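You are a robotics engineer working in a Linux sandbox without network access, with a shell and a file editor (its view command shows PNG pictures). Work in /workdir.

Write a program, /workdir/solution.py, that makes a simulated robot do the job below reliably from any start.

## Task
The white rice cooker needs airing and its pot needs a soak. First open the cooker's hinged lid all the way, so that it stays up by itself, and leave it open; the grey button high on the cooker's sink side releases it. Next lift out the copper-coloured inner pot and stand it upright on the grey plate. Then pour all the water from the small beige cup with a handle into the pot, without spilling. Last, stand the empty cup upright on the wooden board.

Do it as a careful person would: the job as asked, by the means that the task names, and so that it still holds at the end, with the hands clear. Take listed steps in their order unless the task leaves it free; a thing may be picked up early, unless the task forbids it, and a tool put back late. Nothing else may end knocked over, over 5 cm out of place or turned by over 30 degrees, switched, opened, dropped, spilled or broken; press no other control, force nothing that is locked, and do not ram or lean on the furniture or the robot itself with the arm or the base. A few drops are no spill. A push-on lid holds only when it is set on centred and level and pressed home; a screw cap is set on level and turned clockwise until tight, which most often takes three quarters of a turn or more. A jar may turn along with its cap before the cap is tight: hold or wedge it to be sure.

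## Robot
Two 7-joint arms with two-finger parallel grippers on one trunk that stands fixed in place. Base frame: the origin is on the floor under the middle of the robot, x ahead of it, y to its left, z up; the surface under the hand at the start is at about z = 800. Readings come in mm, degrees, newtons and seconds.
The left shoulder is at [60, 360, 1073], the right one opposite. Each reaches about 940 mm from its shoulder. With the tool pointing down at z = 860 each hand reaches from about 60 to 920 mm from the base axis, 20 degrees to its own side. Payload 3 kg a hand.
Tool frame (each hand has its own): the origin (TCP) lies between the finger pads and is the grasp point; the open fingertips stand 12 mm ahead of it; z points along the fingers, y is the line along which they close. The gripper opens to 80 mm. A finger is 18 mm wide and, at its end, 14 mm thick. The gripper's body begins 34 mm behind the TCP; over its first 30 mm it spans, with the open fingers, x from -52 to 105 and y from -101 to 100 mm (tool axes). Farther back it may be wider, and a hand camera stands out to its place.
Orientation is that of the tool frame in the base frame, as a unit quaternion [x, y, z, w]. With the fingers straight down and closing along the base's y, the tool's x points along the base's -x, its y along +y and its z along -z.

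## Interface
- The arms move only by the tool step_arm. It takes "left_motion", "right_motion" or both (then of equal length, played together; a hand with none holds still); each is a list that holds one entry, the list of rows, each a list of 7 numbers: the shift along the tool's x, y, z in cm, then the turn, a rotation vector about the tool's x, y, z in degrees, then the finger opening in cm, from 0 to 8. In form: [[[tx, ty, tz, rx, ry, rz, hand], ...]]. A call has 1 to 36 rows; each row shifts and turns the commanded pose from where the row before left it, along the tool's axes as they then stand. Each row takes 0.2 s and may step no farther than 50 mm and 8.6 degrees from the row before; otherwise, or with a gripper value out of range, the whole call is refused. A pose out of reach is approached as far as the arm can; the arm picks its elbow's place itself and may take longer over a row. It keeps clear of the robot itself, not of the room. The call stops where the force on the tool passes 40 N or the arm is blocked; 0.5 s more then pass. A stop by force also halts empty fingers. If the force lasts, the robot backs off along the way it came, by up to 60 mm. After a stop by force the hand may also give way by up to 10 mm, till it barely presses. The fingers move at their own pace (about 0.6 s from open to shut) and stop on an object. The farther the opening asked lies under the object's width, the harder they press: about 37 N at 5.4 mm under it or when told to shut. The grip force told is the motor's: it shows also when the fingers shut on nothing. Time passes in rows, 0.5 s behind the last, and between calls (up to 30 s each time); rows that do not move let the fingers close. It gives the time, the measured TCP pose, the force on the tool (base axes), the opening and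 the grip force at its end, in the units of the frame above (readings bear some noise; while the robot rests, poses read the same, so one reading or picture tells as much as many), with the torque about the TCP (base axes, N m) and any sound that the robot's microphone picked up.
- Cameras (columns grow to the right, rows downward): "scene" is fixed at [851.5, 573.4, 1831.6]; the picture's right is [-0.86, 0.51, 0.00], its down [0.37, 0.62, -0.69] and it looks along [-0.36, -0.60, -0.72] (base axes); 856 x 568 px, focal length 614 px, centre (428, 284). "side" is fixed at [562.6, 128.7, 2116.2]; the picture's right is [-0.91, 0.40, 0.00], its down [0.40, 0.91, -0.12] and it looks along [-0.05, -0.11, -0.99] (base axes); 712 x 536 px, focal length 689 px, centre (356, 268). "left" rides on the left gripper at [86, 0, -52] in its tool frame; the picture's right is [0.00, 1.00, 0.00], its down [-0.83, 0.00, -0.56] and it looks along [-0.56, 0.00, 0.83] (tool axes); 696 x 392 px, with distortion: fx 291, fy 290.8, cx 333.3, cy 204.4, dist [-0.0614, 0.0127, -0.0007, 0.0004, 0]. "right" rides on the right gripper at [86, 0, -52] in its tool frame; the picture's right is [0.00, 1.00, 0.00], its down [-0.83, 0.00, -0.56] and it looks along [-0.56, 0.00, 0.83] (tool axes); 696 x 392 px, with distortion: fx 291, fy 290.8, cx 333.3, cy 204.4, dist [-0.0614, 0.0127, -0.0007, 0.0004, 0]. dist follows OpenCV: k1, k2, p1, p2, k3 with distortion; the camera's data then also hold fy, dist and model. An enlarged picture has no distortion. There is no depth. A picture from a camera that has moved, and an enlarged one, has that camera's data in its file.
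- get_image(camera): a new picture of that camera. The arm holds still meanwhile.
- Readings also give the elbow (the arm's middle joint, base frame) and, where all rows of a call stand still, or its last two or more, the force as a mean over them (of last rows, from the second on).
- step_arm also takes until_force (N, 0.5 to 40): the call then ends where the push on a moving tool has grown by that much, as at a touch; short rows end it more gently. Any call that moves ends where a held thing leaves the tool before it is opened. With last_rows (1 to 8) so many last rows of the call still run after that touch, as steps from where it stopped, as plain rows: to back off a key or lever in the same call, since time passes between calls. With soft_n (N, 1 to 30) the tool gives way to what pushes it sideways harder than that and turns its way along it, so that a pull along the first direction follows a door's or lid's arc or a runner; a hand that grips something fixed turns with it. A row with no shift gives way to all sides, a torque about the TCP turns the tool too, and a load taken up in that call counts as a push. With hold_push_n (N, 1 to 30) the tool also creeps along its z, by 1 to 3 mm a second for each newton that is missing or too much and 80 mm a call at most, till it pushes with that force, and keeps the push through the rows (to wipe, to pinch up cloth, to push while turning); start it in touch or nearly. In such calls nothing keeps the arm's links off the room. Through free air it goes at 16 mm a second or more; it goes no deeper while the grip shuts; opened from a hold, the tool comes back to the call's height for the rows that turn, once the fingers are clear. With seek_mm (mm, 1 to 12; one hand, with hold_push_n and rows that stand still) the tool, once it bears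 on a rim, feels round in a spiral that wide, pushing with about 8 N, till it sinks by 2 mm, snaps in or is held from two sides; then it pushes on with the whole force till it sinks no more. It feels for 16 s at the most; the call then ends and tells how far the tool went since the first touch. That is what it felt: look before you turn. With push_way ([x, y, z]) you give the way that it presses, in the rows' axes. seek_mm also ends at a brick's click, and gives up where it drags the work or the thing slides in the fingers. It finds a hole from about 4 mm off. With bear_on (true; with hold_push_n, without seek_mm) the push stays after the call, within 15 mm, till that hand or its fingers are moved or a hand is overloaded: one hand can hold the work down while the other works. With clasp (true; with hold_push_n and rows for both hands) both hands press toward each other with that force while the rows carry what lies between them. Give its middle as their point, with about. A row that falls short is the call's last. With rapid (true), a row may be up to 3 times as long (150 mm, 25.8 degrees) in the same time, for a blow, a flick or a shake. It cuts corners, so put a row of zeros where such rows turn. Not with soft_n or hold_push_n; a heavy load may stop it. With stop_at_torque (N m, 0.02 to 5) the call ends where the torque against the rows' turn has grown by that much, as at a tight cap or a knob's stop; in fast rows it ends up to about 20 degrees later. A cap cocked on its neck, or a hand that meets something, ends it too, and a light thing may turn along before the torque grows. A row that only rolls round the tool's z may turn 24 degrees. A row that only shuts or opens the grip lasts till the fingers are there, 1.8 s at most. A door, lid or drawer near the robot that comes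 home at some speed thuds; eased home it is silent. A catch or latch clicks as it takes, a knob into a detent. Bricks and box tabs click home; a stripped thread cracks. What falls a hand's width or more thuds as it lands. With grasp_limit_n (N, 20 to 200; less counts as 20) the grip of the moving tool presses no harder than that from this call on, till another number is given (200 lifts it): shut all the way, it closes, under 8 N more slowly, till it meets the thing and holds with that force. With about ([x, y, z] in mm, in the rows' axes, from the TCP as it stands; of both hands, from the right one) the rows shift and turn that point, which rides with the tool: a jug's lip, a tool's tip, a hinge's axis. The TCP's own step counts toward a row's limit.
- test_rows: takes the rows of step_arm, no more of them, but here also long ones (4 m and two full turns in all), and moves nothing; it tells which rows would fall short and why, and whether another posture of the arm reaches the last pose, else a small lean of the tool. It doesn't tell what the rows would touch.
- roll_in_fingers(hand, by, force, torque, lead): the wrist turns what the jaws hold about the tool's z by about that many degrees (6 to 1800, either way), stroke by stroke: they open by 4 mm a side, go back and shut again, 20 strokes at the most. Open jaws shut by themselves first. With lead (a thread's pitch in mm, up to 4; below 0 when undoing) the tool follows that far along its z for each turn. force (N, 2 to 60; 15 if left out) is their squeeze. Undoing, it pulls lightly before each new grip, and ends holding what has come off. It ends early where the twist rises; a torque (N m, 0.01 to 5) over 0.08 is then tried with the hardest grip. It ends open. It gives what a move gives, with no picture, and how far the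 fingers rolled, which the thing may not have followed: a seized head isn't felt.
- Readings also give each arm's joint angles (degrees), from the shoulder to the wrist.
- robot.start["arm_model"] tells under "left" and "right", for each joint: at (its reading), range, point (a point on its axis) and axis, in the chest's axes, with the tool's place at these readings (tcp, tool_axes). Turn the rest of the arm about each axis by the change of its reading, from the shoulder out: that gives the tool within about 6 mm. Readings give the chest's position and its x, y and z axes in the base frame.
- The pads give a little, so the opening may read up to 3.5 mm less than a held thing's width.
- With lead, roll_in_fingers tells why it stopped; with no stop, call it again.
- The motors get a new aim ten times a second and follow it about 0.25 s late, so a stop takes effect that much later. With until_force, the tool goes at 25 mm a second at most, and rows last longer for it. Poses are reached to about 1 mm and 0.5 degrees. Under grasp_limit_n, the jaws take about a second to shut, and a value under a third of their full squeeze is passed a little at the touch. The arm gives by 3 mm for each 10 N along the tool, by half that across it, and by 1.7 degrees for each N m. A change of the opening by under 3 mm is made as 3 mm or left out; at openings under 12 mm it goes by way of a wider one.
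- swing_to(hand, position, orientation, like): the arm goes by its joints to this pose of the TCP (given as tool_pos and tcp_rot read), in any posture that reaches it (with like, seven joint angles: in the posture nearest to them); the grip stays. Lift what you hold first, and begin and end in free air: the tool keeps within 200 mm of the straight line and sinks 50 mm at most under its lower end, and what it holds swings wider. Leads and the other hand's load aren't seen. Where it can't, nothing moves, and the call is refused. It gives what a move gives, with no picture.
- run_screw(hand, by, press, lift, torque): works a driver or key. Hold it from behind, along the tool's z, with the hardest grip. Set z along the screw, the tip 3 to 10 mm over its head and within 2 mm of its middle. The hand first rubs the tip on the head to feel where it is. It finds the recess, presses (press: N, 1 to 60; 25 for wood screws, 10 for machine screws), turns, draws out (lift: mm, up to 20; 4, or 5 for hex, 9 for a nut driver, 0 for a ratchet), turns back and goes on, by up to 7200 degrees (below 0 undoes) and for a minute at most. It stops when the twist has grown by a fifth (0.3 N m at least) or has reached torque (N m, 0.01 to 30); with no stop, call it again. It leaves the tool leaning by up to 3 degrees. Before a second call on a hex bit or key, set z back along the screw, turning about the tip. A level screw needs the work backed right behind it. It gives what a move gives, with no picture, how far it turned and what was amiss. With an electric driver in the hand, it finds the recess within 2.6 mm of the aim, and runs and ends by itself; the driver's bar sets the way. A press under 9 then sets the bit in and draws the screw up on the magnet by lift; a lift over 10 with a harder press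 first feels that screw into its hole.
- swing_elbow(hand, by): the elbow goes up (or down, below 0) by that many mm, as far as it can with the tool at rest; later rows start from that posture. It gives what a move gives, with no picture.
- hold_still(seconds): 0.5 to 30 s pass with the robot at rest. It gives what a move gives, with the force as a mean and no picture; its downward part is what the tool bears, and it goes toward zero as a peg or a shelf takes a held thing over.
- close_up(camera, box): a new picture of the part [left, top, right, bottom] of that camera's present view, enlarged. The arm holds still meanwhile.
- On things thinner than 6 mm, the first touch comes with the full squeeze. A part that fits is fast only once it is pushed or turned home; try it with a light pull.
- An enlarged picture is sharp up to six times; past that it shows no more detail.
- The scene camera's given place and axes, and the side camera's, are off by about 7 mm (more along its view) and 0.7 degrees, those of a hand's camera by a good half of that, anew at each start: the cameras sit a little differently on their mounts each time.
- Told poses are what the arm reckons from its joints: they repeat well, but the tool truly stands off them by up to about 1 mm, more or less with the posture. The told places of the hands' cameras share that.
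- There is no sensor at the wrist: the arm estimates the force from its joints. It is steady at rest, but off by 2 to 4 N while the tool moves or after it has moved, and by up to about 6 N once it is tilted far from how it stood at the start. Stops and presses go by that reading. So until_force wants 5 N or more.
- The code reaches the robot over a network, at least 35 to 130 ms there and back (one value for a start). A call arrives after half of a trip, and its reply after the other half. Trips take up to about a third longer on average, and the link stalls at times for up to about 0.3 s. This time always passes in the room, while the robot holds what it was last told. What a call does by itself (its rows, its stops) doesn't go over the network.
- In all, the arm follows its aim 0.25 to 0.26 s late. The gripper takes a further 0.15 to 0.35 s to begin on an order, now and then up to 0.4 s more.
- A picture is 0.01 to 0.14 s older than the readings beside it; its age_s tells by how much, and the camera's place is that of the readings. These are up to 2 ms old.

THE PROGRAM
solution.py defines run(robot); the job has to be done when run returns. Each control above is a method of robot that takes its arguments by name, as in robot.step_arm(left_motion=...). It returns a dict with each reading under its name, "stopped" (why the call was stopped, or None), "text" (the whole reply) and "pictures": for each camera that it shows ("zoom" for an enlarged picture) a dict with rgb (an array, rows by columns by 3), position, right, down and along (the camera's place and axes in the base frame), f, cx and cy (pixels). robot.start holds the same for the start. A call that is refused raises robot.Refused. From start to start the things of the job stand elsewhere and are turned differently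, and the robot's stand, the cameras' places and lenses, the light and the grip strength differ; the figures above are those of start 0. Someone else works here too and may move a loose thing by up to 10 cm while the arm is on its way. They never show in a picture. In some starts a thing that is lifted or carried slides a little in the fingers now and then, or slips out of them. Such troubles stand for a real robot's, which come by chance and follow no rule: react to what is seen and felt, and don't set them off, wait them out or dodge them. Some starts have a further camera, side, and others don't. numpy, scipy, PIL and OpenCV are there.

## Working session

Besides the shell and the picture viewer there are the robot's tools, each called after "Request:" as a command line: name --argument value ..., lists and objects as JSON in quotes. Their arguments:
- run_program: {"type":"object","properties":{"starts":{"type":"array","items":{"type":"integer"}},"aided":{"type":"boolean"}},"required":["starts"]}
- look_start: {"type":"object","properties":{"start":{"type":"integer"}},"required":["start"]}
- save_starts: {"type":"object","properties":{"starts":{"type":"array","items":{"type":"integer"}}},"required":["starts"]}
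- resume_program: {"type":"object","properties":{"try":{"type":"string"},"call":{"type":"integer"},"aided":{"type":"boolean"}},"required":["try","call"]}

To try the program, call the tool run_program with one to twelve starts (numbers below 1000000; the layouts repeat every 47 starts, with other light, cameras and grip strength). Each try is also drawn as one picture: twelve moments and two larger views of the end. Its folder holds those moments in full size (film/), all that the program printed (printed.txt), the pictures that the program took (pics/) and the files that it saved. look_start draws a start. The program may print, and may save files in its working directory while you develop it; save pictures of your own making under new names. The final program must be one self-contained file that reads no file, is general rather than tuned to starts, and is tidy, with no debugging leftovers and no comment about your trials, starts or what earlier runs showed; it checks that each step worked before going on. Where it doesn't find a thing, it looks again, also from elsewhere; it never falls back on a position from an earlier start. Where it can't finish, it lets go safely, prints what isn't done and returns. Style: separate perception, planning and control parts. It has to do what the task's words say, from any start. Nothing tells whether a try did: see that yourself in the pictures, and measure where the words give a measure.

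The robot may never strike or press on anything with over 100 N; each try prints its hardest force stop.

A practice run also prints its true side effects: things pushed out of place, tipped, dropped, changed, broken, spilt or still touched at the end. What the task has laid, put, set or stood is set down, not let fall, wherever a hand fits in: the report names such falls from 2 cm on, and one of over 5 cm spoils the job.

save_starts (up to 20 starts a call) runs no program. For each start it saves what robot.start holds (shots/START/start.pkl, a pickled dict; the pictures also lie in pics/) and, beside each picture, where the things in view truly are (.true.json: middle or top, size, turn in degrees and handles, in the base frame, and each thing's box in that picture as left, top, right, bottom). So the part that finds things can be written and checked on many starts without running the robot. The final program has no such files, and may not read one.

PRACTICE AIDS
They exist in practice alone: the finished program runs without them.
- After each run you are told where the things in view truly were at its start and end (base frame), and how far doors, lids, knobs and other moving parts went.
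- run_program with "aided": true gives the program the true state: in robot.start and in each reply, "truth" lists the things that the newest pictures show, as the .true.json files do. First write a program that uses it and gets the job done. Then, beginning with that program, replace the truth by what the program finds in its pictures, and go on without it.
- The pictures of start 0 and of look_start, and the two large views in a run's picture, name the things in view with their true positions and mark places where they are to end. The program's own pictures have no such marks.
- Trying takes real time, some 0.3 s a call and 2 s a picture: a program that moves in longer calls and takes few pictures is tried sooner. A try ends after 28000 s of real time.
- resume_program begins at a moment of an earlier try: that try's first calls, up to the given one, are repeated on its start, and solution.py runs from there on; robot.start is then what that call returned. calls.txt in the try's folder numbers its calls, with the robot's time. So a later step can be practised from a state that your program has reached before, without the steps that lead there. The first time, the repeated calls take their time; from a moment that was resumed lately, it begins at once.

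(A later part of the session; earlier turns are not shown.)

```bash
cd /workdir && cat src/d_ctl.py | head -420
```

```text
# ======================================================================================
# Control
# ======================================================================================
Pace = namedtuple("Pace", "mm degrees eased")        # mean step of a row
FREE, NEAR = Pace(42, 7.5, False), Pace(16, 4, False)
LOADED, GENTLE = Pace(15, 4.5, True), Pace(5, 2.5, True)
FEELING, CREEPING = Pace(5, 2, False), Pace(1.5, 1, False)
TIPPING, RIGHTING = Pace(8, 3.2, False), Pace(16, 6, False)
MAX_ROWS = 36


def rows_between(poses, opening):
    rows = []
    for a, b in zip(poses, poses[1:]):
        spin = np.degrees(Rotation.from_matrix(a.R.T @ b.R).as_rotvec())
        rows.append([float(v) for v in (*(a.R.T @ (b.p - a.p) / 10), *spin, opening / 10)])
    return rows


def paced(poses, pace):
    """A path as runs of poses, one run for a call and one step of it for a row."""
    steps = [max(gap / pace.mm, angle / pace.degrees, 1e-3) for gap, angle in map(pose_gap, poses, poses[1:])]
    run = np.concatenate([[0], np.cumsum(steps)])
    places, rotations = stacked(poses)
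    blend = Slerp(run, Rotation.from_matrix(rotations))
    calls = int(np.ceil(run[-1] / MAX_ROWS))
    t = np.linspace(0, 1, max(int(np.ceil(run[-1] / calls)), 4 if pace.eased else 1) + 1)
    if pace.eased:
        t = (1 - np.cos(np.pi * t)) / 2
    for call in range(calls):
        at = np.minimum((call + t) / calls, 1) * run[-1]
        yield list(map(Pose, np.column_stack([np.interp(at, run, axis) for axis in places.T]), blend(at).as_matrix()))


Hold = namedtuple("Hold", "name least_width most_width")
RIM_PINCH, FLANGE_PINCH, WALL_GRIP = Hold("pot", 7, 16), Hold("pot", 1.5, 11), Hold("pot", 0.8, 6)
CUP_GRIP = Hold("cup", 56, 72)


class Arm:
    """One arm with its gripper and camera."""

    def __init__(self, robot, side, readings):
        self.robot, self.side, self.readings = robot, side, readings
        self.model = ArmModel(robot.start, side)
        self.opening = self.loose_opening = min(self.width, 80.0)
        self.held = self.lens = self.other = None

    @property
    def pose(self):
        return Pose(np.array(self.readings[self.side + "_tool_pos"], float),
                    Rotation.from_quat(self.readings[self.side + "_tcp_rot"]).as_matrix())

    @property
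    def joints(self):
        return np.radians(self.readings[self.side + "_joint angles"])

    @property
    def width(self):
        return self.readings[self.side + "_gripper_width"]

    def heard(self, sound):
        return any(sound in line for line in self.readings["text"].splitlines() if "heard" in line)

    def _step(self, rows, **options):
        self.readings.update(self.robot.step_arm(**{self.side + "_motion": [rows]}, **options))
        stopped = self.readings["stopped"]
        for arm in (self, self.other):
            arm.check_hold(stopped or "")
        return stopped

    def check_hold(self, stopped):
        lost = f"({self.side} hand)" in stopped and "left the tool" in stopped
        if self.held and (lost or self.width < self.held.least_width):
            name = self.held.name
            self.release()
            raise Trouble(f"the {name} slipped out of the {self.side} hand")

    def _play(self, poses, pace, **options):
        for run in paced([self.pose, *poses], pace):
            stopped = self._step(rows_between(run, self.opening), **options)
            if stopped:
                return stopped
        return None

    def reaches(self, poses):
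        rows = rows_between([self.pose, *poses], self.opening)
        return "every row is in reach" in self.robot.test_rows(**{self.side + "_motion": [rows]})["text"]

    def first_reachable(self, options, path=lambda option: option):
        for option in options[:12]:
            if self.reaches(path(option)):
                return option
        raise NoWay(f"the {self.side} arm has no way to where it is needed")

    def follow(self, poses, pace):
        stopped = self._play(poses, pace)
        gap, angle = pose_gap(self.pose, poses[-1])
        if stopped or gap > 12 or angle > 5:
            raise Trouble(f"the {self.side} hand did not get where it was sent ({stopped or 'out of reach'})")

    def swing(self, pose, posture):
        self.readings.update(self.robot.swing_to(hand=self.side, position=pose.p.tolist(), like=posture,
                                                 orientation=Rotation.from_matrix(pose.R).as_quat().tolist()))

    def move(self, pose, pace=NEAR):
        self.follow([pose], pace)

    def shift(self, by, pace=NEAR):
        self.move(shifted(self.pose, by), pace)

    def feel(self, pose, pace=CREEPING, force=6):
        """Go toward a pose; tell whether a touch ended the move."""
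        return bool(self._play([pose], pace, until_force=force))

    def wait(self, seconds):
        self._step([[0, 0, 0, 0, 0, 0, self.opening / 10]] * round(seconds / 0.2))

    def set_fingers(self, opening):
        self.held = None
        if opening != self.opening:
            self.opening = opening
            self.wait(0.4)

    def grasp(self, hold):
        self.loose_opening = self.opening
        self.set_fingers(0)
        if not hold.least_width <= self.width <= hold.most_width:
            self.release()
            raise Trouble(f"the {self.side} hand has no proper hold of the {hold.name}")
        self.held = hold

    def release(self):
        self.set_fingers(self.loose_opening)

    def set_down(self, depth, pace=CREEPING):
        """Lower what is held, by depth at most, till it rests; then let go and rise."""
        if not self.feel(shifted(self.pose, -depth * UP), pace):
            raise Trouble(f"the {self.held.name} met nothing to stand on")
        self.release()
        self.shift(70 * UP, FEELING)

    def picture(self):
        return self.robot.get_image(camera=self.side)["pictures"][self.side]

    def look(self):
        return View(self.picture(), self.lens)


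def seen(found, what):
    if found is None:
        raise Trouble(f"{what} is not to be seen")
    return found


POT_HOVER, CUP_HOVER = 70.0, 85.0       # of the empty hand, before it takes the thing
CUP_LAST_WAY = 40.0             # down to where the cup is to stand: gone by feel
NEAR_ENOUGH = 25.0              # how far a carried thing may hang off its place, or the cup stand off it
POT_CENTRED = 18.0              # how far the pot may stand off the plate's middle
MAX_FAILURES = 5                # of one step


class Job:
    """The steps of the job, and what is known about the things."""

    def __init__(self, robot):
        self.robot = robot
        readings = dict(robot.start)
        self.arms = self.left, self.right = Arm(robot, "left", readings), Arm(robot, "right", readings)
        self.left.other, self.right.other = self.right, self.left
        self.cooker = self.plate = self.pot = self.cup = self.board = None
        self.handle = None          # of the held cup: its bearing from the hand's yaw
        self.pot_in_cooker = True
        self.lid_open = self.pot_on_plate = self.poured = self.cup_on_board = self.reviewed = False

    # ---- the order of the steps ------------------------------------------------------
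    def next_step(self):
        if not self.lid_open:
            return self.open_lid if self.cooker else self.survey
        if self.pot_in_cooker:
            return self.lift_pot
        if not self.pot_on_plate:
            return self.stand_pot if self.left.held else self.take_pot
        if self.right.held:
            return self.stand_cup if self.poured else self.pour
        if not (self.poured and self.cup_on_board):
            return self.take_cup
        return None if self.reviewed else self.review

    def undone(self):
        parts = ((self.lid_open, "opening the lid"), (self.pot_on_plate, "standing the pot on the plate"),
                 (self.poured, "pouring the water into the pot"), (self.cup_on_board, "standing the cup on the board"))
        return [words for done, words in parts if not done]

    def work(self):
        """Do step after step, taking up again what goes wrong, and end with both hands clear."""
        failures = Counter()
        while (step := self.next_step()) and failures[step] < MAX_FAILURES:
            if not self.attempt(step):
                failures[step] += 1
                for arm in sorted(self.arms, key=lambda arm: bool(arm.held)):
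                    if self.pot_in_cooker or not arm.held:
                        self.attempt(self.withdraw, arm)
        for arm in self.arms:
            self.attempt(self.withdraw, arm)
            if not arm.held:
                self.attempt(self.park, arm)

    def attempt(self, action, *arguments):
        try:
            action(*arguments)
        except (Trouble, self.robot.Refused) as trouble:
            print(f"Trouble: {trouble}.")
            return False
        return True

    def withdraw(self, arm):
        """Set down what a hand holds, and take the hand out from among the things."""
        if arm.held is CUP_GRIP:
            self.put_cup_back()
        elif arm.held and arm.feel(shifted(arm.pose, -350 * UP), FEELING):
            arm.release()
        for _ in range(2):
            hand = arm.pose.p + HAND_POINTS @ arm.pose.R.T
            if not arm.held and self.planner(arm).room.clearance(hand).min() < 30:
                arm.feel(shifted(arm.pose, -60 * arm.pose.R[:, 2]), FEELING, force=12)

    # ---- moving and looking ----------------------------------------------------------
    def planner(self, arm, handled=None):
        """A planner that keeps the arm off everything known but the thing that it is to handle."""
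        pot, cup = (None if thing is handled else thing for thing in (self.pot, self.cup))
        room = furnished_room(self.cooker, self.plate, pot, cup, arm_balls(arm.other.model, arm.other.joints))
        return Planner(arm.model, arm.joints, arm.pose, room)

    def travel(self, arm, goal, then=()):
        gap, angle = pose_gap(arm.pose, goal)
        if gap > 4 or angle > 2:
            routes = self.planner(arm).routes(goal, then)
            arm.follow(arm.first_reachable(routes, lambda route: [*route, *then]), FREE)

    def park(self, arm):
        self.travel(arm, survey_pose(arm.side))

    def look_at(self, arm, target, distance, find, bearings=range(0, 360, 45), elevations=(85, 72, 60)):
        """What find sees of a target, from up to three different places."""
        tried = []
        for pose in self.planner(arm).looks(target, distance, bearings, elevations):
            if len(tried) < 3 and all(np.linalg.norm(pose.p - other) > 0.3 * distance for other in tried):
                tried.append(pose.p)
                with suppress(NoWay):
                    self.travel(arm, pose)
                    found = find(arm.look())
                    if found is not None:
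                        return found
        return None

    def search(self, find, height, *arms):
        """Look for a thing all over the counter from above; failing that, over its parts from nearer by."""
        middle, reach = work_area(self.cooker)

        def anywhere(view):
            return find(view, at_height(middle, height), reach)

        for arm in arms:
            self.park(arm)
            found = anywhere(arm.look())
            if found is not None:
                return found
        for y in (0, -300, 300):
            found = self.look_at(arms[0], middle + [0, y, 0], 450, anywhere)
            if found is not None:
                return found
        return None

    def survey(self):
        """Calibrate the hand cameras and find the cooker."""
        for arm in self.arms:
            picture = arm.picture()
            arm.lens = arm.lens or calibrate(View(picture), arm.width)
            self.cooker = self.cooker or find_cooker(View(picture, arm.lens))
        for arm in self.arms:
            if arm.lens is None:
                self.park(arm)
                arm.lens = calibrate(arm.look(), arm.width)
        self.cooker = self.cooker or self.look_at(self.left, COOKER_REGION, 520, find_cooker, (150, 170, 190), (50, 40))
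        seen(self.cooker, "the cooker")

    # ---- the lid ---------------------------------------------------------------------
    def open_lid(self):
        """Press the button, unless that is done, and see that the lid has sprung up all the way."""
        if not self.cooker.open:
            self.press_button()
        self.watch()
        angle = find_lid_angle(self.right.look(), self.cooker)
        self.lid_open = angle is not None and angle > LID_OPEN - 5
        self.cooker = self.cooker._replace(open=self.lid_open)
        if not self.lid_open:
            raise Trouble("the lid does not stand fully open")

    def press_button(self):
        left = self.left
        left.set_fingers(0)
        self.travel(left, front_view_pose(self.cooker))
        for gap in (45, 8):
            cooker = self.find_button()
            if cooker is None:
                self.park(left)
            self.cooker = cooker
            left.move(button_pose(seen(cooker, "the cooker's button"), gap))
        for beyond, force in ((-1, 9), (1.5, 9), (4, 11), (7, 13)):
            left.feel(button_pose(self.cooker, -BUTTON_TRAVEL - beyond), force=force)
            if left.heard("click"):
                break
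        left.follow([button_pose(self.cooker, 50), front_view_pose(self.cooker)], NEAR)

    def find_button(self):
        """The cooker, placed by its front; if that shows neither from here nor from beside, None."""
        for aside in (0, -60, 60):
            if aside:
                self.travel(self.left, front_view_pose(self.cooker, aside))
            cooker = find_front(self.left.look(), self.cooker)
            if cooker:
                return cooker
        return None

    def watch(self):
        right, goal = self.right, watch_pose(self.cooker)
        if pose_gap(right.pose, goal)[1] > 25:
            self.park(right)
            right.swing(shifted(goal, HELPING_START), HELPING_POSTURE)
        right.move(goal, FREE)

    # ---- the pot ---------------------------------------------------------------------
    def lift_pot(self):
        """Take the pot by its wall and lift it clear of the cooker.

        In the cooker only the edge of its flange can be pinched. So the left hand raises the pot by
        that, and the right hand holds it for a moment while the left takes a firm grip lower down.
        """
        left, right = self.arms
        left_side, right_side = handover_sides(self.cooker)
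        left.set_fingers(30)
        right.set_fingers(26)
        self.pot = None
        self.watch()
        self.travel(left, rim_pose(seated_pot(self.cooker), left_side, RIM_PINCH_R, 120))
        self.pot = find_seated_pot(left.look(), self.cooker, MOVED_REACH)
        if self.pot is None:
            self.pot_in_cooker = False
            raise Trouble("the pot is not to be seen in the cooker")
        self.cooker = self.cooker._replace(centre=at_height(self.pot.rim, DECK_Z))
        left.follow([rim_pose(self.pot, left_side, RIM_PINCH_R, height) for height in (60, 20)], NEAR)
        left.feel(rim_pose(self.pot, left_side, RIM_PINCH_R, 1))
        left.grasp(RIM_PINCH)
        pinch = self.pot.rim + RIM_PINCH_R * heading(left_side) + POT_RAISE * UP
        self.move_pot([shifted(left.pose, POT_RAISE * UP)], GENTLE)
        self.pot = seen(find_held_pot(right.look(), self.pot, pinch), "the raised pot")

        before, astride = right.first_reachable(helping_ways(self.cooker, self.pot))
        right.move(before)
        right.feel(astride, FEELING)
        right.grasp(FLANGE_PINCH)
        left.feel(shifted(left.pose, -POT_SAG * UP), GENTLE)
        left.release()
        left.feel(Pose(at_height(left.pose.p - 6 * heading(left_side), DECK_Z + FINGERTIP + 4), left.pose.R), FEELING)
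        left.grasp(WALL_GRIP)
        right.release()
        right.follow([shifted(right.pose, 40 * heading(right_side)), watch_pose(self.cooker)], NEAR)

        self.pot = Pot(left.pose.p + POT_GRIP_DEPTH * UP - 89 * heading(left_side), UP)
        self.pot = seen(self.find_gripped_pot(right.look()), "the pot in the hand")
        self.steer_pot(at_height(self.cooker.centre, self.pot.rim[2] + 5))
        self.steer_pot(at_height(self.cooker.centre, DECK_Z + POT_HEIGHT + 40))
        self.pot_in_cooker = False

    def take_pot(self):
        """Pick up the pot from wherever on the counter it stands."""
        left = self.left
        left.set_fingers(44)
        self.right.set_fingers(80)
        self.park(self.right)
        self.pot = self.search(find_loose_pot, STANDING_RIM_Z, left, self.right)
        if self.pot is None:
            self.pot_in_cooker = True
            raise Trouble("the pot is not to be seen on the counter")
        near = self.pot.rim
        self.pot = seen(self.look_at(left, near, 330, lambda view: find_loose_pot(view, near, MOVED_REACH)), "the pot")
        side = plan_pot_grasps(self.planner(left, self.pot), self.pot, POT_HOVER)[0]
        self.travel(left, rim_pose(self.pot, side, POT_GRIP_R, POT_HOVER))
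        left.move(rim_pose(self.pot, side, POT_GRIP_R, 35))
        if left.feel(rim_pose(self.pot, side, POT_GRIP_R, -POT_GRIP_DEPTH), FEELING):
            left.shift(6 * UP)
        left.grasp(WALL_GRIP)
        self.steer_pot(at_height(self.pot.rim, POT_CARRY_Z))

    def find_gripped_pot(self, view):
        return find_held_pot(view, self.pot, self.left.pose.p + POT_GRIP_DEPTH * UP)

    def steer_pot(self, rim):
        """Bring the held pot upright, with its rim's middle at that place."""
        upright = turned(self.left.pose, self.pot.rim, swing(self.pot.axis, UP))
        self.move_pot([shifted(upright, rim - self.pot.rim)], GENTLE)

    def move_pot(self, poses, pace):
        before = self.left.pose
        try:
            self.left.follow(poses, pace)
        finally:
            spin = self.left.pose.R @ before.R.T
            self.pot = Pot(self.left.pose.p + spin @ (self.pot.rim - before.p), spin @ self.pot.axis)

    def look_at_plate(self, find_pot):
        """The pot and the plate under it, seen from the side."""
        return self.look_at(self.right, self.plate + 70 * UP, 430,
                            lambda view: find_pot_and_plate(view, find_pot(view), self.plate),
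                            range(-130, -50, 15), (33, 40))

    def stand_pot(self):
        left, right = self.arms
        right.set_fingers(80)
```

```bash
cd /workdir && cat src/d_ctl.py | tail -n +421
```

```text
        if self.plate is None:
            self.plate = seen(self.search(lambda view, *where: find_plate(view.without(*pot_body(self.pot)), *where),
                                          PLATE_Z, right), "the plate")
            middle, reach = work_area(self.cooker)
            self.cup = self.cup or find_cup(right.look(), middle + CUP_HEIGHT * UP, reach)
        for _ in range(3):
            if level_distance(self.pot.rim, self.plate) > NEAR_ENOUGH:
                paths = plan_pot_carry(self.planner(left, self.pot), self.pot, self.cooker, self.plate)
                self.move_pot(left.first_reachable(paths), LOADED)
            found, self.plate = self.look_at_plate(self.find_gripped_pot), None
            self.pot, self.plate = seen(found, "the plate under the pot")
            if level_distance(self.pot.rim, self.plate) <= NEAR_ENOUGH:
                break
        else:
            raise Trouble("the pot does not come over the plate")
        self.steer_pot(at_height(self.plate, STANDING_RIM_Z + 16))
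        left.set_down(36)
        self.pot = Pot(at_height(self.plate, STANDING_RIM_Z), UP)
        self.park(left)
        self.check_pot()

    def check_pot(self):
        self.pot_on_plate = False
        found = self.look_at_plate(lambda view: find_resting_pot(view, self.pot.rim, MOVED_REACH))
        pot, self.plate = seen(found, "the pot on the plate")
        self.pot = find_resting_pot(self.left.look(), pot.rim, 40) or pot       # more exact from above
        if level_distance(self.pot.rim, self.plate) > POT_CENTRED:
            raise Trouble("the pot stands off the plate's middle")
        self.pot_on_plate = True

    # ---- the cup ---------------------------------------------------------------------
    def take_cup(self):
        right = self.right
        right.set_fingers(80)
        self.cup_on_board = False
        self.board = seen(self.board or self.search(find_board, BOARD_Z, right), "the board")
        near = seen(self.cup or self.search(find_cup, COUNTER_Z + CUP_HEIGHT, right, self.left), "the cup").rim

        def with_handle(view):
            cup = find_cup_on_something(view, near, MOVED_REACH)
            return cup if cup and cup.handle is not None else None

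        self.cup = self.look_at(right, near, 260, with_handle)
        cup = seen(self.cup, "the cup")
        yaws = plan_cup_grasps(self.planner(right, cup), cup, CUP_HOVER)
        self.travel(right, cup_pose(cup.rim + CUP_HOVER * UP, yaws[0]), [cup_pose(cup.rim, yaws[0])])
        yaw = yaws[0]
        close = find_cup(right.look(), cup.rim, 12)
        if close is None or level_distance(close.rim, cup.rim) > 8:
            raise Trouble("the cup has moved")
        right.move(cup_pose(close.rim + 40 * UP, yaw))
        if right.feel(cup_pose(close.rim, yaw), FEELING):
            raise Trouble("the fingers met the cup")
        right.grasp(CUP_GRIP)
        self.handle = cup.handle - yaw
        right.shift(30 * UP, GENTLE)
        self.check_grip(right.look())

    def check_grip(self, view):
        """Put the cup back, to be taken anew, if it has slid in the fingers."""
        if has_slid(view, *cup_in_hand(self.right.pose)):
            self.put_cup_back()
            raise Trouble("the cup slid in the fingers")

    def put_cup_back(self):
        if level_distance(cup_in_hand(self.right.pose)[0], self.cup.rim) > 10:
            self.carry_cup(self.cup.rim)
        self.right.set_down(cup_in_hand(self.right.pose)[0][2] - self.cup.rim[2] + 15)

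    def past_cup(self, view):
        rim, yaw = cup_in_hand(self.right.pose)
        return view.without(*cup_body(Cup(rim, yaw + self.handle)))

    def find_pot_under_cup(self):
        def find(view):
            return find_resting_pot(view, self.pot.rim, MOVED_REACH)

        view = self.right.look()
        self.check_grip(view)
        pot = find(self.past_cup(view))
        pot = pot or self.look_at(self.left, self.pot.rim, 400, find, range(60, 150, 20), (40, 50))
        self.park(self.left)
        return pot

    def pour(self):
        right = self.right
        for _ in range(3):
            pours = plan_pours(self.planner(right, self.cup), self.pot, self.handle)
            pour = right.first_reachable(pours, lambda option: option.carry + option.tipping)
            right.follow(pour.carry, LOADED)
            expected = self.pot.rim
            self.pot = seen(self.find_pot_under_cup(), "the pot")
            if level_distance(self.pot.rim, expected) < NEAR_ENOUGH:
                break
        else:
            raise Trouble("the cup does not come over the pot")
        poses = tipping(self.pot, pour.offset, pour.yaw, pour.toward, self.handle)
        right.move(poses[0], GENTLE)
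        try:
            right.follow(poses[1:], TIPPING)
            right.wait(2.0)
            self.poured = True
        finally:
            if right.held:
                reached = np.argmin([pose_gap(right.pose, pose)[1] for pose in poses])
                right.follow(poses[reached::-1], RIGHTING)

    def carry_cup(self, rim):
        """Bring the held cup to hang a little above where its rim is to be."""
        right = self.right
        right.follow(right.first_reachable(plan_cup_carry(self.planner(right, self.cup), self.pot, rim)), LOADED)
        above = cup_pose(rim + CUP_LAST_WAY * UP, cup_in_hand(right.pose)[1])
        if pose_gap(right.pose, above)[0] > 10:
            right.move(above, LOADED)

    def find_board_under_cup(self, spot):
        """The board, as either hand sees it; failing that, the cup is put back to leave the view free."""
        board = (find_board(self.past_cup(self.right.look()), spot, MOVED_REACH)
                 or find_board(self.left.look(), spot, MOVED_REACH))
        if board is None:
            self.board = None
            self.put_cup_back()
        return seen(board, "the board")

    def stand_cup(self):
        right, spot = self.right, self.board.centre
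        for _ in range(3):
            self.carry_cup(spot + CUP_HEIGHT * UP)
            self.board = self.find_board_under_cup(spot)
            if level_distance(spot_on_board(self.board, spot), spot) < NEAR_ENOUGH:
                break
            spot = self.board.centre
        else:
            raise Trouble("the cup does not come over the board")
        rim = spot_on_board(self.board, spot) + CUP_HEIGHT * UP
        right.move(cup_pose(rim + CUP_LAST_WAY * UP, cup_in_hand(right.pose)[1]), GENTLE)
        right.set_down(CUP_LAST_WAY + 12)
        self.cup = Cup(rim, None)
        self.check_cup()

    def check_cup(self):
        def cup_board_and_water(view):
            cup = find_cup_on_something(view, self.cup.rim, MOVED_REACH)
            board = cup and find_board(view.without(*cup_body(cup)), cup.rim, MOVED_REACH + 60)
            return board and (cup, board, holds_water(view, cup))

        found = self.look_at(self.right, self.cup.rim, 260, cup_board_and_water)
        self.cup, self.board, water = seen(found, "the cup on the board")
        self.poured = not water
        self.cup_on_board = level_distance(self.cup.rim, spot_on_board(self.board, self.cup.rim)) < NEAR_ENOUGH
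        if water or not self.cup_on_board:
            raise Trouble("water is left in the cup" if water else "the cup stands off the board's middle")

    def review(self):
        """See that the pot still stands where it was put."""
        self.park(self.right)
        self.park(self.left)
        pot = find_resting_pot(self.left.look(), self.pot.rim, MOVED_REACH)
        if pot is None or level_distance(pot.rim, self.plate) > POT_CENTRED:
            self.check_pot()
        self.reviewed = True


def run(robot):
    job = Job(robot)
    job.work()
    undone = job.undone()
    print(f"Not done: {', '.join(undone)}." if undone else "Done.")
```

```bash
cd /workdir && cat src/c_plan.py | tail -n +70
```

```text
class Room:
    """What an arm has to keep off: the counter, things on it, its cluttered far right, the other arm."""

    def __init__(self, cylinders, corners, other_arm):
        self.cylinders = cylinders          # x, y, radius, top
        self.corners = corners              # least x, greatest y, top
        self.other_arm = other_arm          # x, y, z, radius

    def clearance(self, points):
        x, y, z = np.moveaxis(points, -1, 0)
        gap = z - COUNTER_Z
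        for cx, cy, radius, top in self.cylinders:
            gap = np.minimum(gap, np.maximum(np.hypot(x - cx, y - cy) - radius, z - top))
        for front, side, top in self.corners:
            gap = np.minimum(gap, np.maximum(np.maximum(front - x, y - side), z - top))
        for ball in self.other_arm:
            gap = np.minimum(gap, np.linalg.norm(points - ball[:3], axis=-1) - ball[3])
        return gap


def arm_balls(model, q):
    """Balls (x, y, z, radius) that cover an arm."""
    tool, points, _ = model.forward(q[None])
    shoulder, elbow, wrist, flange = points[0, [0, 3, 4, 6]]
    links = [shoulder - 170 * UP, shoulder, (shoulder + elbow) / 2, elbow, (elbow + wrist) / 2, wrist, flange]
    palm = tool.p[0] + np.array([[0, -65, -62], [0, 0, -62], [0, 65, -62], [80, 0, -60], [0, 0, -25]]) @ tool.R[0].T
    return [(*p, LINK_R) for p in links] + [(*p, 45) for p in palm]


def furnished_room(cooker, plate, pot, cup, other_arm):
    """The room with the things whose places are known; the space that the lid swings into counts as taken."""
    cylinders, corners = [(0, 0, 40, 2000)], [(650, 0, 1100)]
    if cooker:
        x, y, _ = cooker.centre
        corners = [(x - 75, y - 150, 1100), (x - 250, y - 590, 885)]
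        cylinders += [(*on_cooker(cooker, [0, n, 0])[:2], 125, DECK_Z if cooker.open else 1042) for n in (-25, 25)]
        cylinders += [(*on_cooker(cooker, [u, -152, 0])[:2], 36, 1262) for u in (-85, -30, 30, 85)]
    if plate is not None:
        cylinders.append((*plate[:2], PLATE_R, PLATE_Z))
    if pot:
        cylinders.append((*pot.rim[:2], POT_R + 2, pot.rim[2] + 2))
    if cup:
        cylinders.append((*cup.rim[:2], HANDLE_R, cup.rim[2]))
    return Room(cylinders, corners, other_arm)


def work_area(cooker):
    """The middle of the counter between robot and cooker, and how far it reaches in x and y."""
    near, far = 170.0, cooker.centre[0] - 110
    return np.array([(near + far) / 2, 0, COUNTER_Z]), ((far - near) / 2, 680)


def stacked(poses):
    return Pose(np.array([pose.p for pose in poses]), np.array([pose.R for pose in poses]))


class Planner:
    """Ranks poses and paths for one arm, from where that arm now is."""

    def __init__(self, model, joints, pose, room):
        self.model, self.joints, self.pose, self.room = model, joints, pose, room

    def _cost(self, q, miss, goal, body, margin):
        _, joints, _ = self.model.forward(q)
        hand = self.room.clearance(goal.p[:, None] + body @ goal.R.transpose(0, 2, 1)).min(axis=1)
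        links = np.stack([joints[:, 3], (joints[:, 3] + joints[:, 4]) / 2, joints[:, 4]], axis=1)
        gap = np.minimum(hand, self.room.clearance(links).min(axis=1) - LINK_R)
        return self.model.strain(q, miss) + 4 * np.clip(1 - gap / margin, 0, 3) ** 2

    def pose_costs(self, poses, body=HAND_POINTS, margin=50):
        goal = stacked(poses)
        return self._cost(*self.model.natural(goal), goal, body, margin)

    def path_costs(self, paths, body=HAND_POINTS, margin=50):
        """Costs of equally long paths that begin at the present pose."""
        q = np.tile(self.joints, (len(paths), 1))
        costs, effort = [], 0
        for stage in zip(*paths):
            goal, before = stacked(stage), q
            q, miss = self.model.solve(q, goal, 3)
            costs.append(self._cost(q, miss, goal, body, margin))
            effort += np.linalg.norm(q - before, axis=1)
        return np.max(costs, axis=0) + np.mean(costs, axis=0) + 0.5 * costs[-1] + 0.06 * effort

    def routes(self, goal, then=()):
        """Paths for the empty hand to a pose from which it can go on to further ones, the best first."""
        start = self.pose
        tilt = swing(start.R[:, 2], goal.R[:, 2])
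        rest = (tilt @ start.R).T @ goal.R
        roll = np.degrees(np.arctan2(rest[1, 0], rest[0, 0]))
        lean = Rotation.from_matrix(tilt).as_rotvec()
        paths = []
        for height, back in ((0, 0), (1100, 0), (1220, 0), (1340, 0), (1220, 120), (1340, 160)):
            a, b = (at_height(p, max(p[2], height)) for p in (start.p, goal.p))
            for twist in (roll, roll - np.copysign(360, roll)):
                across = [Pose(a + t * (b - a) - back * np.sin(np.pi * t) * heading(0),
                               Rotation.from_rotvec(t * lean).as_matrix() @ start.R @ turn(UP, t * twist))
                          for t in np.linspace(0, 1, 19)]
                paths.append([Pose((start.p + a) / 2, start.R), *across, Pose((b + goal.p) / 2, goal.R), goal])
        return ranked(paths, self.path_costs([[*path, *then] for path in paths]))

    def looks(self, target, distance, bearings, elevations):
        """Poses from which the camera looks at the target, the best first."""
        poses, extra = [], []
        for rank, elevation in enumerate(elevations):
            for side in bearings:
                way = np.cos(np.radians(elevation)) * heading(side) + np.sin(np.radians(elevation)) * UP
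                eye = target + distance * way
                blocked = sight_gap(eye, target, self.room.other_arm) < 20
                for roll in range(0, 360, 30):
                    poses.append(camera_pose(eye, -way, side, roll))
                    gap, angle = pose_gap(self.pose, poses[-1])
                    extra.append(0.15 * rank + gap / 3000 + angle / 600 + 3 * blocked)
        return ranked(poses, self.pose_costs(poses) + extra)

    def carries(self, anchor, stations, yaw):
        """Paths that take a held thing's anchor through the stations and turn it about the upright."""
        corners = np.array([anchor, *stations])
        run = np.concatenate([[0], np.cumsum(np.linalg.norm(np.diff(corners, axis=0), axis=1) + 1e-6)])
        along = np.sort(np.concatenate([run[1:], np.linspace(0, run[-1], 17)[1:-1]]))
        places = np.column_stack([np.interp(along, run, corners[:, k]) for k in range(3)])
        return [[shifted(turned(self.pose, anchor, turn(UP, angle * s / run[-1])), place - anchor)
                 for s, place in zip(along, places)]
                for angle in (wrap(yaw), wrap(yaw) - np.copysign(360, wrap(yaw)))]


def ranked(options, costs):
    return [options[k] for k in np.argsort(costs)]


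def camera_pose(place, along, top, roll=0):
    """The tool pose that puts the camera at place; unrolled, its picture's top is toward that bearing."""
    down = frame(along, -heading(top))[:, 0]
    axes = np.column_stack([np.cross(down, along), down, along]) @ turn(UP, roll + 1e-9)
    R = axes @ CAMERA_AXES.T
    R = frame(R[:, 2], R[:, 0])
    return Pose(place - R @ CAMERA_PLACE, R)


def survey_pose(side):
    """High over its side of the counter, with the camera straight down."""
    return camera_pose(np.array([410.0, 260.0 if side == "left" else -260.0, 1400.0]), -UP, 180)


def pitched(toward, pitch):
    return np.cos(np.radians(pitch)) * heading(toward) - np.sin(np.radians(pitch)) * UP


def front_view_pose(cooker, aside=0):
    return Pose(on_cooker(cooker, [aside, 300, 1050]), frame(pitched(cooker.front + 180, 20), UP))


def button_pose(cooker, gap):
    """The shut fingertips at this distance before the button."""
    R = frame(pitched(cooker.front + 180, 10), UP)
    return Pose(on_cooker(cooker, [0, BUTTON_OUT + gap, BUTTON_Z]) - FINGERTIP * R[:, 2], R)


def rim_pose(pot, side, radius, height):
    """The fingers astride the pot's rim at that bearing from its middle, along the pot's axis."""
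    tilt = swing(UP, pot.axis)
    return Pose(pot.rim + tilt @ (radius * heading(side) + height * UP), tilt @ frame(-UP, heading(side - 90)))


def flange_pose(pot, side, radius, height, pitch):
    """The fingers above and below the pot's flange, coming from that bearing."""
    place = pot.rim + swing(UP, pot.axis) @ (radius * heading(side)) + height * UP
    return Pose(place, frame(pitched(side + 180, pitch), heading(side - 90)))


def seated_pot(cooker):
    return Pot(at_height(cooker.centre, SEATED_RIM_Z), UP)


def handover_sides(cooker):
    """The bearings from the pot's middle at which the left and the right hand take it."""
    return cooker.front + 38, cooker.front + 109


def watch_pose(cooker):
    """Beside the cooker, where the right hand sees pot and lid and is ready to help."""
    return flange_pose(seated_pot(cooker), handover_sides(cooker)[1], 215, 115, 25)


# The right arm reaches level under the flange only with its wrist turned over. It takes up that
# posture in free air, this far from its watch.
HELPING_POSTURE, HELPING_START = [0, 10, 35, 130, -135, 20, -145], np.array([-130.0, -120.0, 130.0])


def helping_ways(cooker, pot):
    """The right hand's ways from its watch to the flange of the raised pot; the flattest holds best and is first."""
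    side = handover_sides(cooker)[1]
    return [[flange_pose(pot, side, 140, 3, pitch), flange_pose(pot, side, 102, 1, pitch)] for pitch in (16, 20, 24)]


RIM_PINCH_R, POT_RAISE = 94.5, 55.0
POT_SAG = 14.0                  # of its rim at the left hand, once the right hand bears it
POT_GRIP_R, POT_GRIP_DEPTH = 91.0, 22.0
POT_CARRY_Z = 1015.0            # height of its rim


def plan_pot_grasps(planner, pot, hover):
    """Bearings at which the hand can take the wall of a pot that stands free, the best first."""
    sides = range(0, 360, 20)
    low, high = (planner.pose_costs([rim_pose(pot, side, POT_GRIP_R, height) for side in sides], margin=20)
                 for height in (-POT_GRIP_DEPTH, hover))
    return ranked(sides, low + high)


def plan_pot_carry(planner, pot, cooker, plate):
    """Paths that bring the held pot over the plate and leave the right camera a view of it, the best first."""
    goal = at_height(plate, POT_CARRY_Z)
    if level_distance(pot.rim, cooker.centre) < 200:
        start = on_cooker(cooker, [-255, 25, pot.rim[2]])
    else:
        start = at_height(pot.rim, POT_CARRY_Z)
    stations = [start, at_height(start + 0.4 * (goal - start), POT_CARRY_Z), goal]
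    paths = [path + [shifted(path[-1], (STANDING_RIM_Z + 40 - POT_CARRY_Z) * UP)]
             for yaw in range(0, 360, 15) for path in planner.carries(pot.rim, stations, yaw)]
    hides = [0.3 * max(0, np.cos(np.radians(bearing(path[-1].p - plate) + 100))) for path in paths]
    body = np.vstack([HAND_POINTS, (np.vstack(pot_body(pot))[::2] - planner.pose.p) @ planner.pose.R])
    return [path[:-1] for path in ranked(paths, planner.path_costs(paths, body, 25) + hides)]


CUP_LEAN, CUP_GRIP_DEPTH = 30.0, 18.5
CUP_LOW_Z, CUP_HIGH_Z = 905.0, 1030.0       # heights of its rim: over the counter, over the pot


def cup_pose(rim, yaw):
    """The fingers on both sides of an upright cup, leaning toward that bearing, the camera behind."""
    R = frame(pitched(yaw, 90 - CUP_LEAN), -heading(yaw))
    return Pose(rim - CUP_GRIP_DEPTH * UP - 3 * R[:, 2], R)


def cup_in_hand(pose):
    """Where a cup's rim is in a hand that took it by cup_pose, and that hand's yaw."""
    grip = cup_pose(np.zeros(3), 0)
    return pose.p - pose.R @ grip.R.T @ grip.p, float(bearing(pose.R[:, 1]) - 90)


def plan_cup_grasps(planner, cup, hover):
    """Yaws at which the hand can take the cup without meeting its handle, the best first."""
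    off_handle = [sign * angle for sign in (1, -1) for angle in (0, 12, 24, 36, 48, 132, 144, 156, 168, 180)]
    yaws = [cup.handle + angle for angle in off_handle]
    extra = [0.25 * (abs(angle) < 30) + 0.1 * (40 < abs(angle) < 140) for angle in off_handle]
    low, high = (planner.pose_costs([cup_pose(cup.rim + lift * UP, yaw) for yaw in yaws], margin=20)
                 for lift in (0, hover))
    return ranked(yaws, low + high + extra)


POUR_TILTS = np.arange(0.0, 111.0, 10.0)
Pour = namedtuple("Pour", "carry tipping yaw toward offset")


def tipping(pot, offset, yaw, toward, handle):
    """Poses that tip the held cup toward a bearing, its lip as low over the pot's mouth as is safe."""
    upright = cup_pose(-CUP_R * heading(toward), yaw)          # its lip lies on the origin
    lip = offset + 15 * heading(toward)
    cup = (np.vstack(cup_body(Cup(-CUP_R * heading(toward), yaw + handle))) - upright.p) @ upright.R
    poses = []
    for tilt in POUR_TILTS:
        pose = shifted(turned(upright, np.zeros(3), turn(heading(toward + 90), tilt)), lip)
        x, y, z = (pose.p + cup @ pose.R.T).T
        may_dip = 2.5 * np.maximum(0, POT_MOUTH_R - 20 - np.hypot(x, y))
        rise = max(25, (14 - may_dip - z).max(), 22 - (pose.p + PALM_POINTS @ pose.R.T)[:, 2].min())
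        poses.append(shifted(pose, pot.rim + rise * UP))
    return poses


def cup_stations(start, goal, pot):
    """The way of the held cup's rim: low over the counter, and high where the hand is near the pot."""
    ends = np.linspace(start, goal, 40)
    gaps = np.hypot(*(ends - pot.rim)[:, :2].T)
    heights = np.interp(gaps, [240, 340], [CUP_HIGH_Z, CUP_LOW_Z])
    bends = np.flatnonzero(np.diff((gaps > 240) + 0.5 * (gaps > 340))) + 1
    return [at_height(ends[k], heights[k]) for k in (0, *bends, -1)]


def plan_pours(planner, pot, handle):
    """Ways to bring the held cup over the pot and tip it out, the best first."""
    rim, held_yaw = cup_in_hand(planner.pose)
    nearer = heading(bearing(planner.model.shoulder - pot.rim))
    stations = cup_stations(rim, pot.rim, pot)
    pours, extra = [], []
    for yaw in range(0, 360, 20):
        for aside, offset in ((0, 0), (40, 0), (-40, 0), (40, 25), (-40, 25)):
            poses = tipping(pot, offset * nearer, yaw, yaw + aside, handle)
            above = at_height(cup_in_hand(poses[0])[0], CUP_HIGH_Z)
            for carry in planner.carries(rim, [*stations[:-1], above], yaw - held_yaw):
                pours.append(Pour(carry, poses, yaw, yaw + aside, offset * nearer))
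                extra.append(0.4 * bool(aside) + 0.6 * bool(offset))
    return ranked(pours, planner.path_costs([pour.carry + pour.tipping for pour in pours], PALM_POINTS, 20) + extra)


def spot_on_board(board, near):
    """The place on the board's middle line, well short of its ends, that is nearest to near."""
    along = heading(board.along)
    return board.centre + np.clip((near - board.centre) @ along, -60, 60) * along


def plan_cup_carry(planner, pot, rim):
    """Paths that bring the held cup upright over the place where its rim is to be, the best first."""
    start, _ = cup_in_hand(planner.pose)
    stations = cup_stations(start, rim, pot)
    paths = [path + [shifted(path[-1], rim - stations[-1])]
             for yaw in range(0, 360, 15) for path in planner.carries(start, stations, yaw)]
    return [path[:-1] for path in ranked(paths, planner.path_costs(paths, margin=30))]
```

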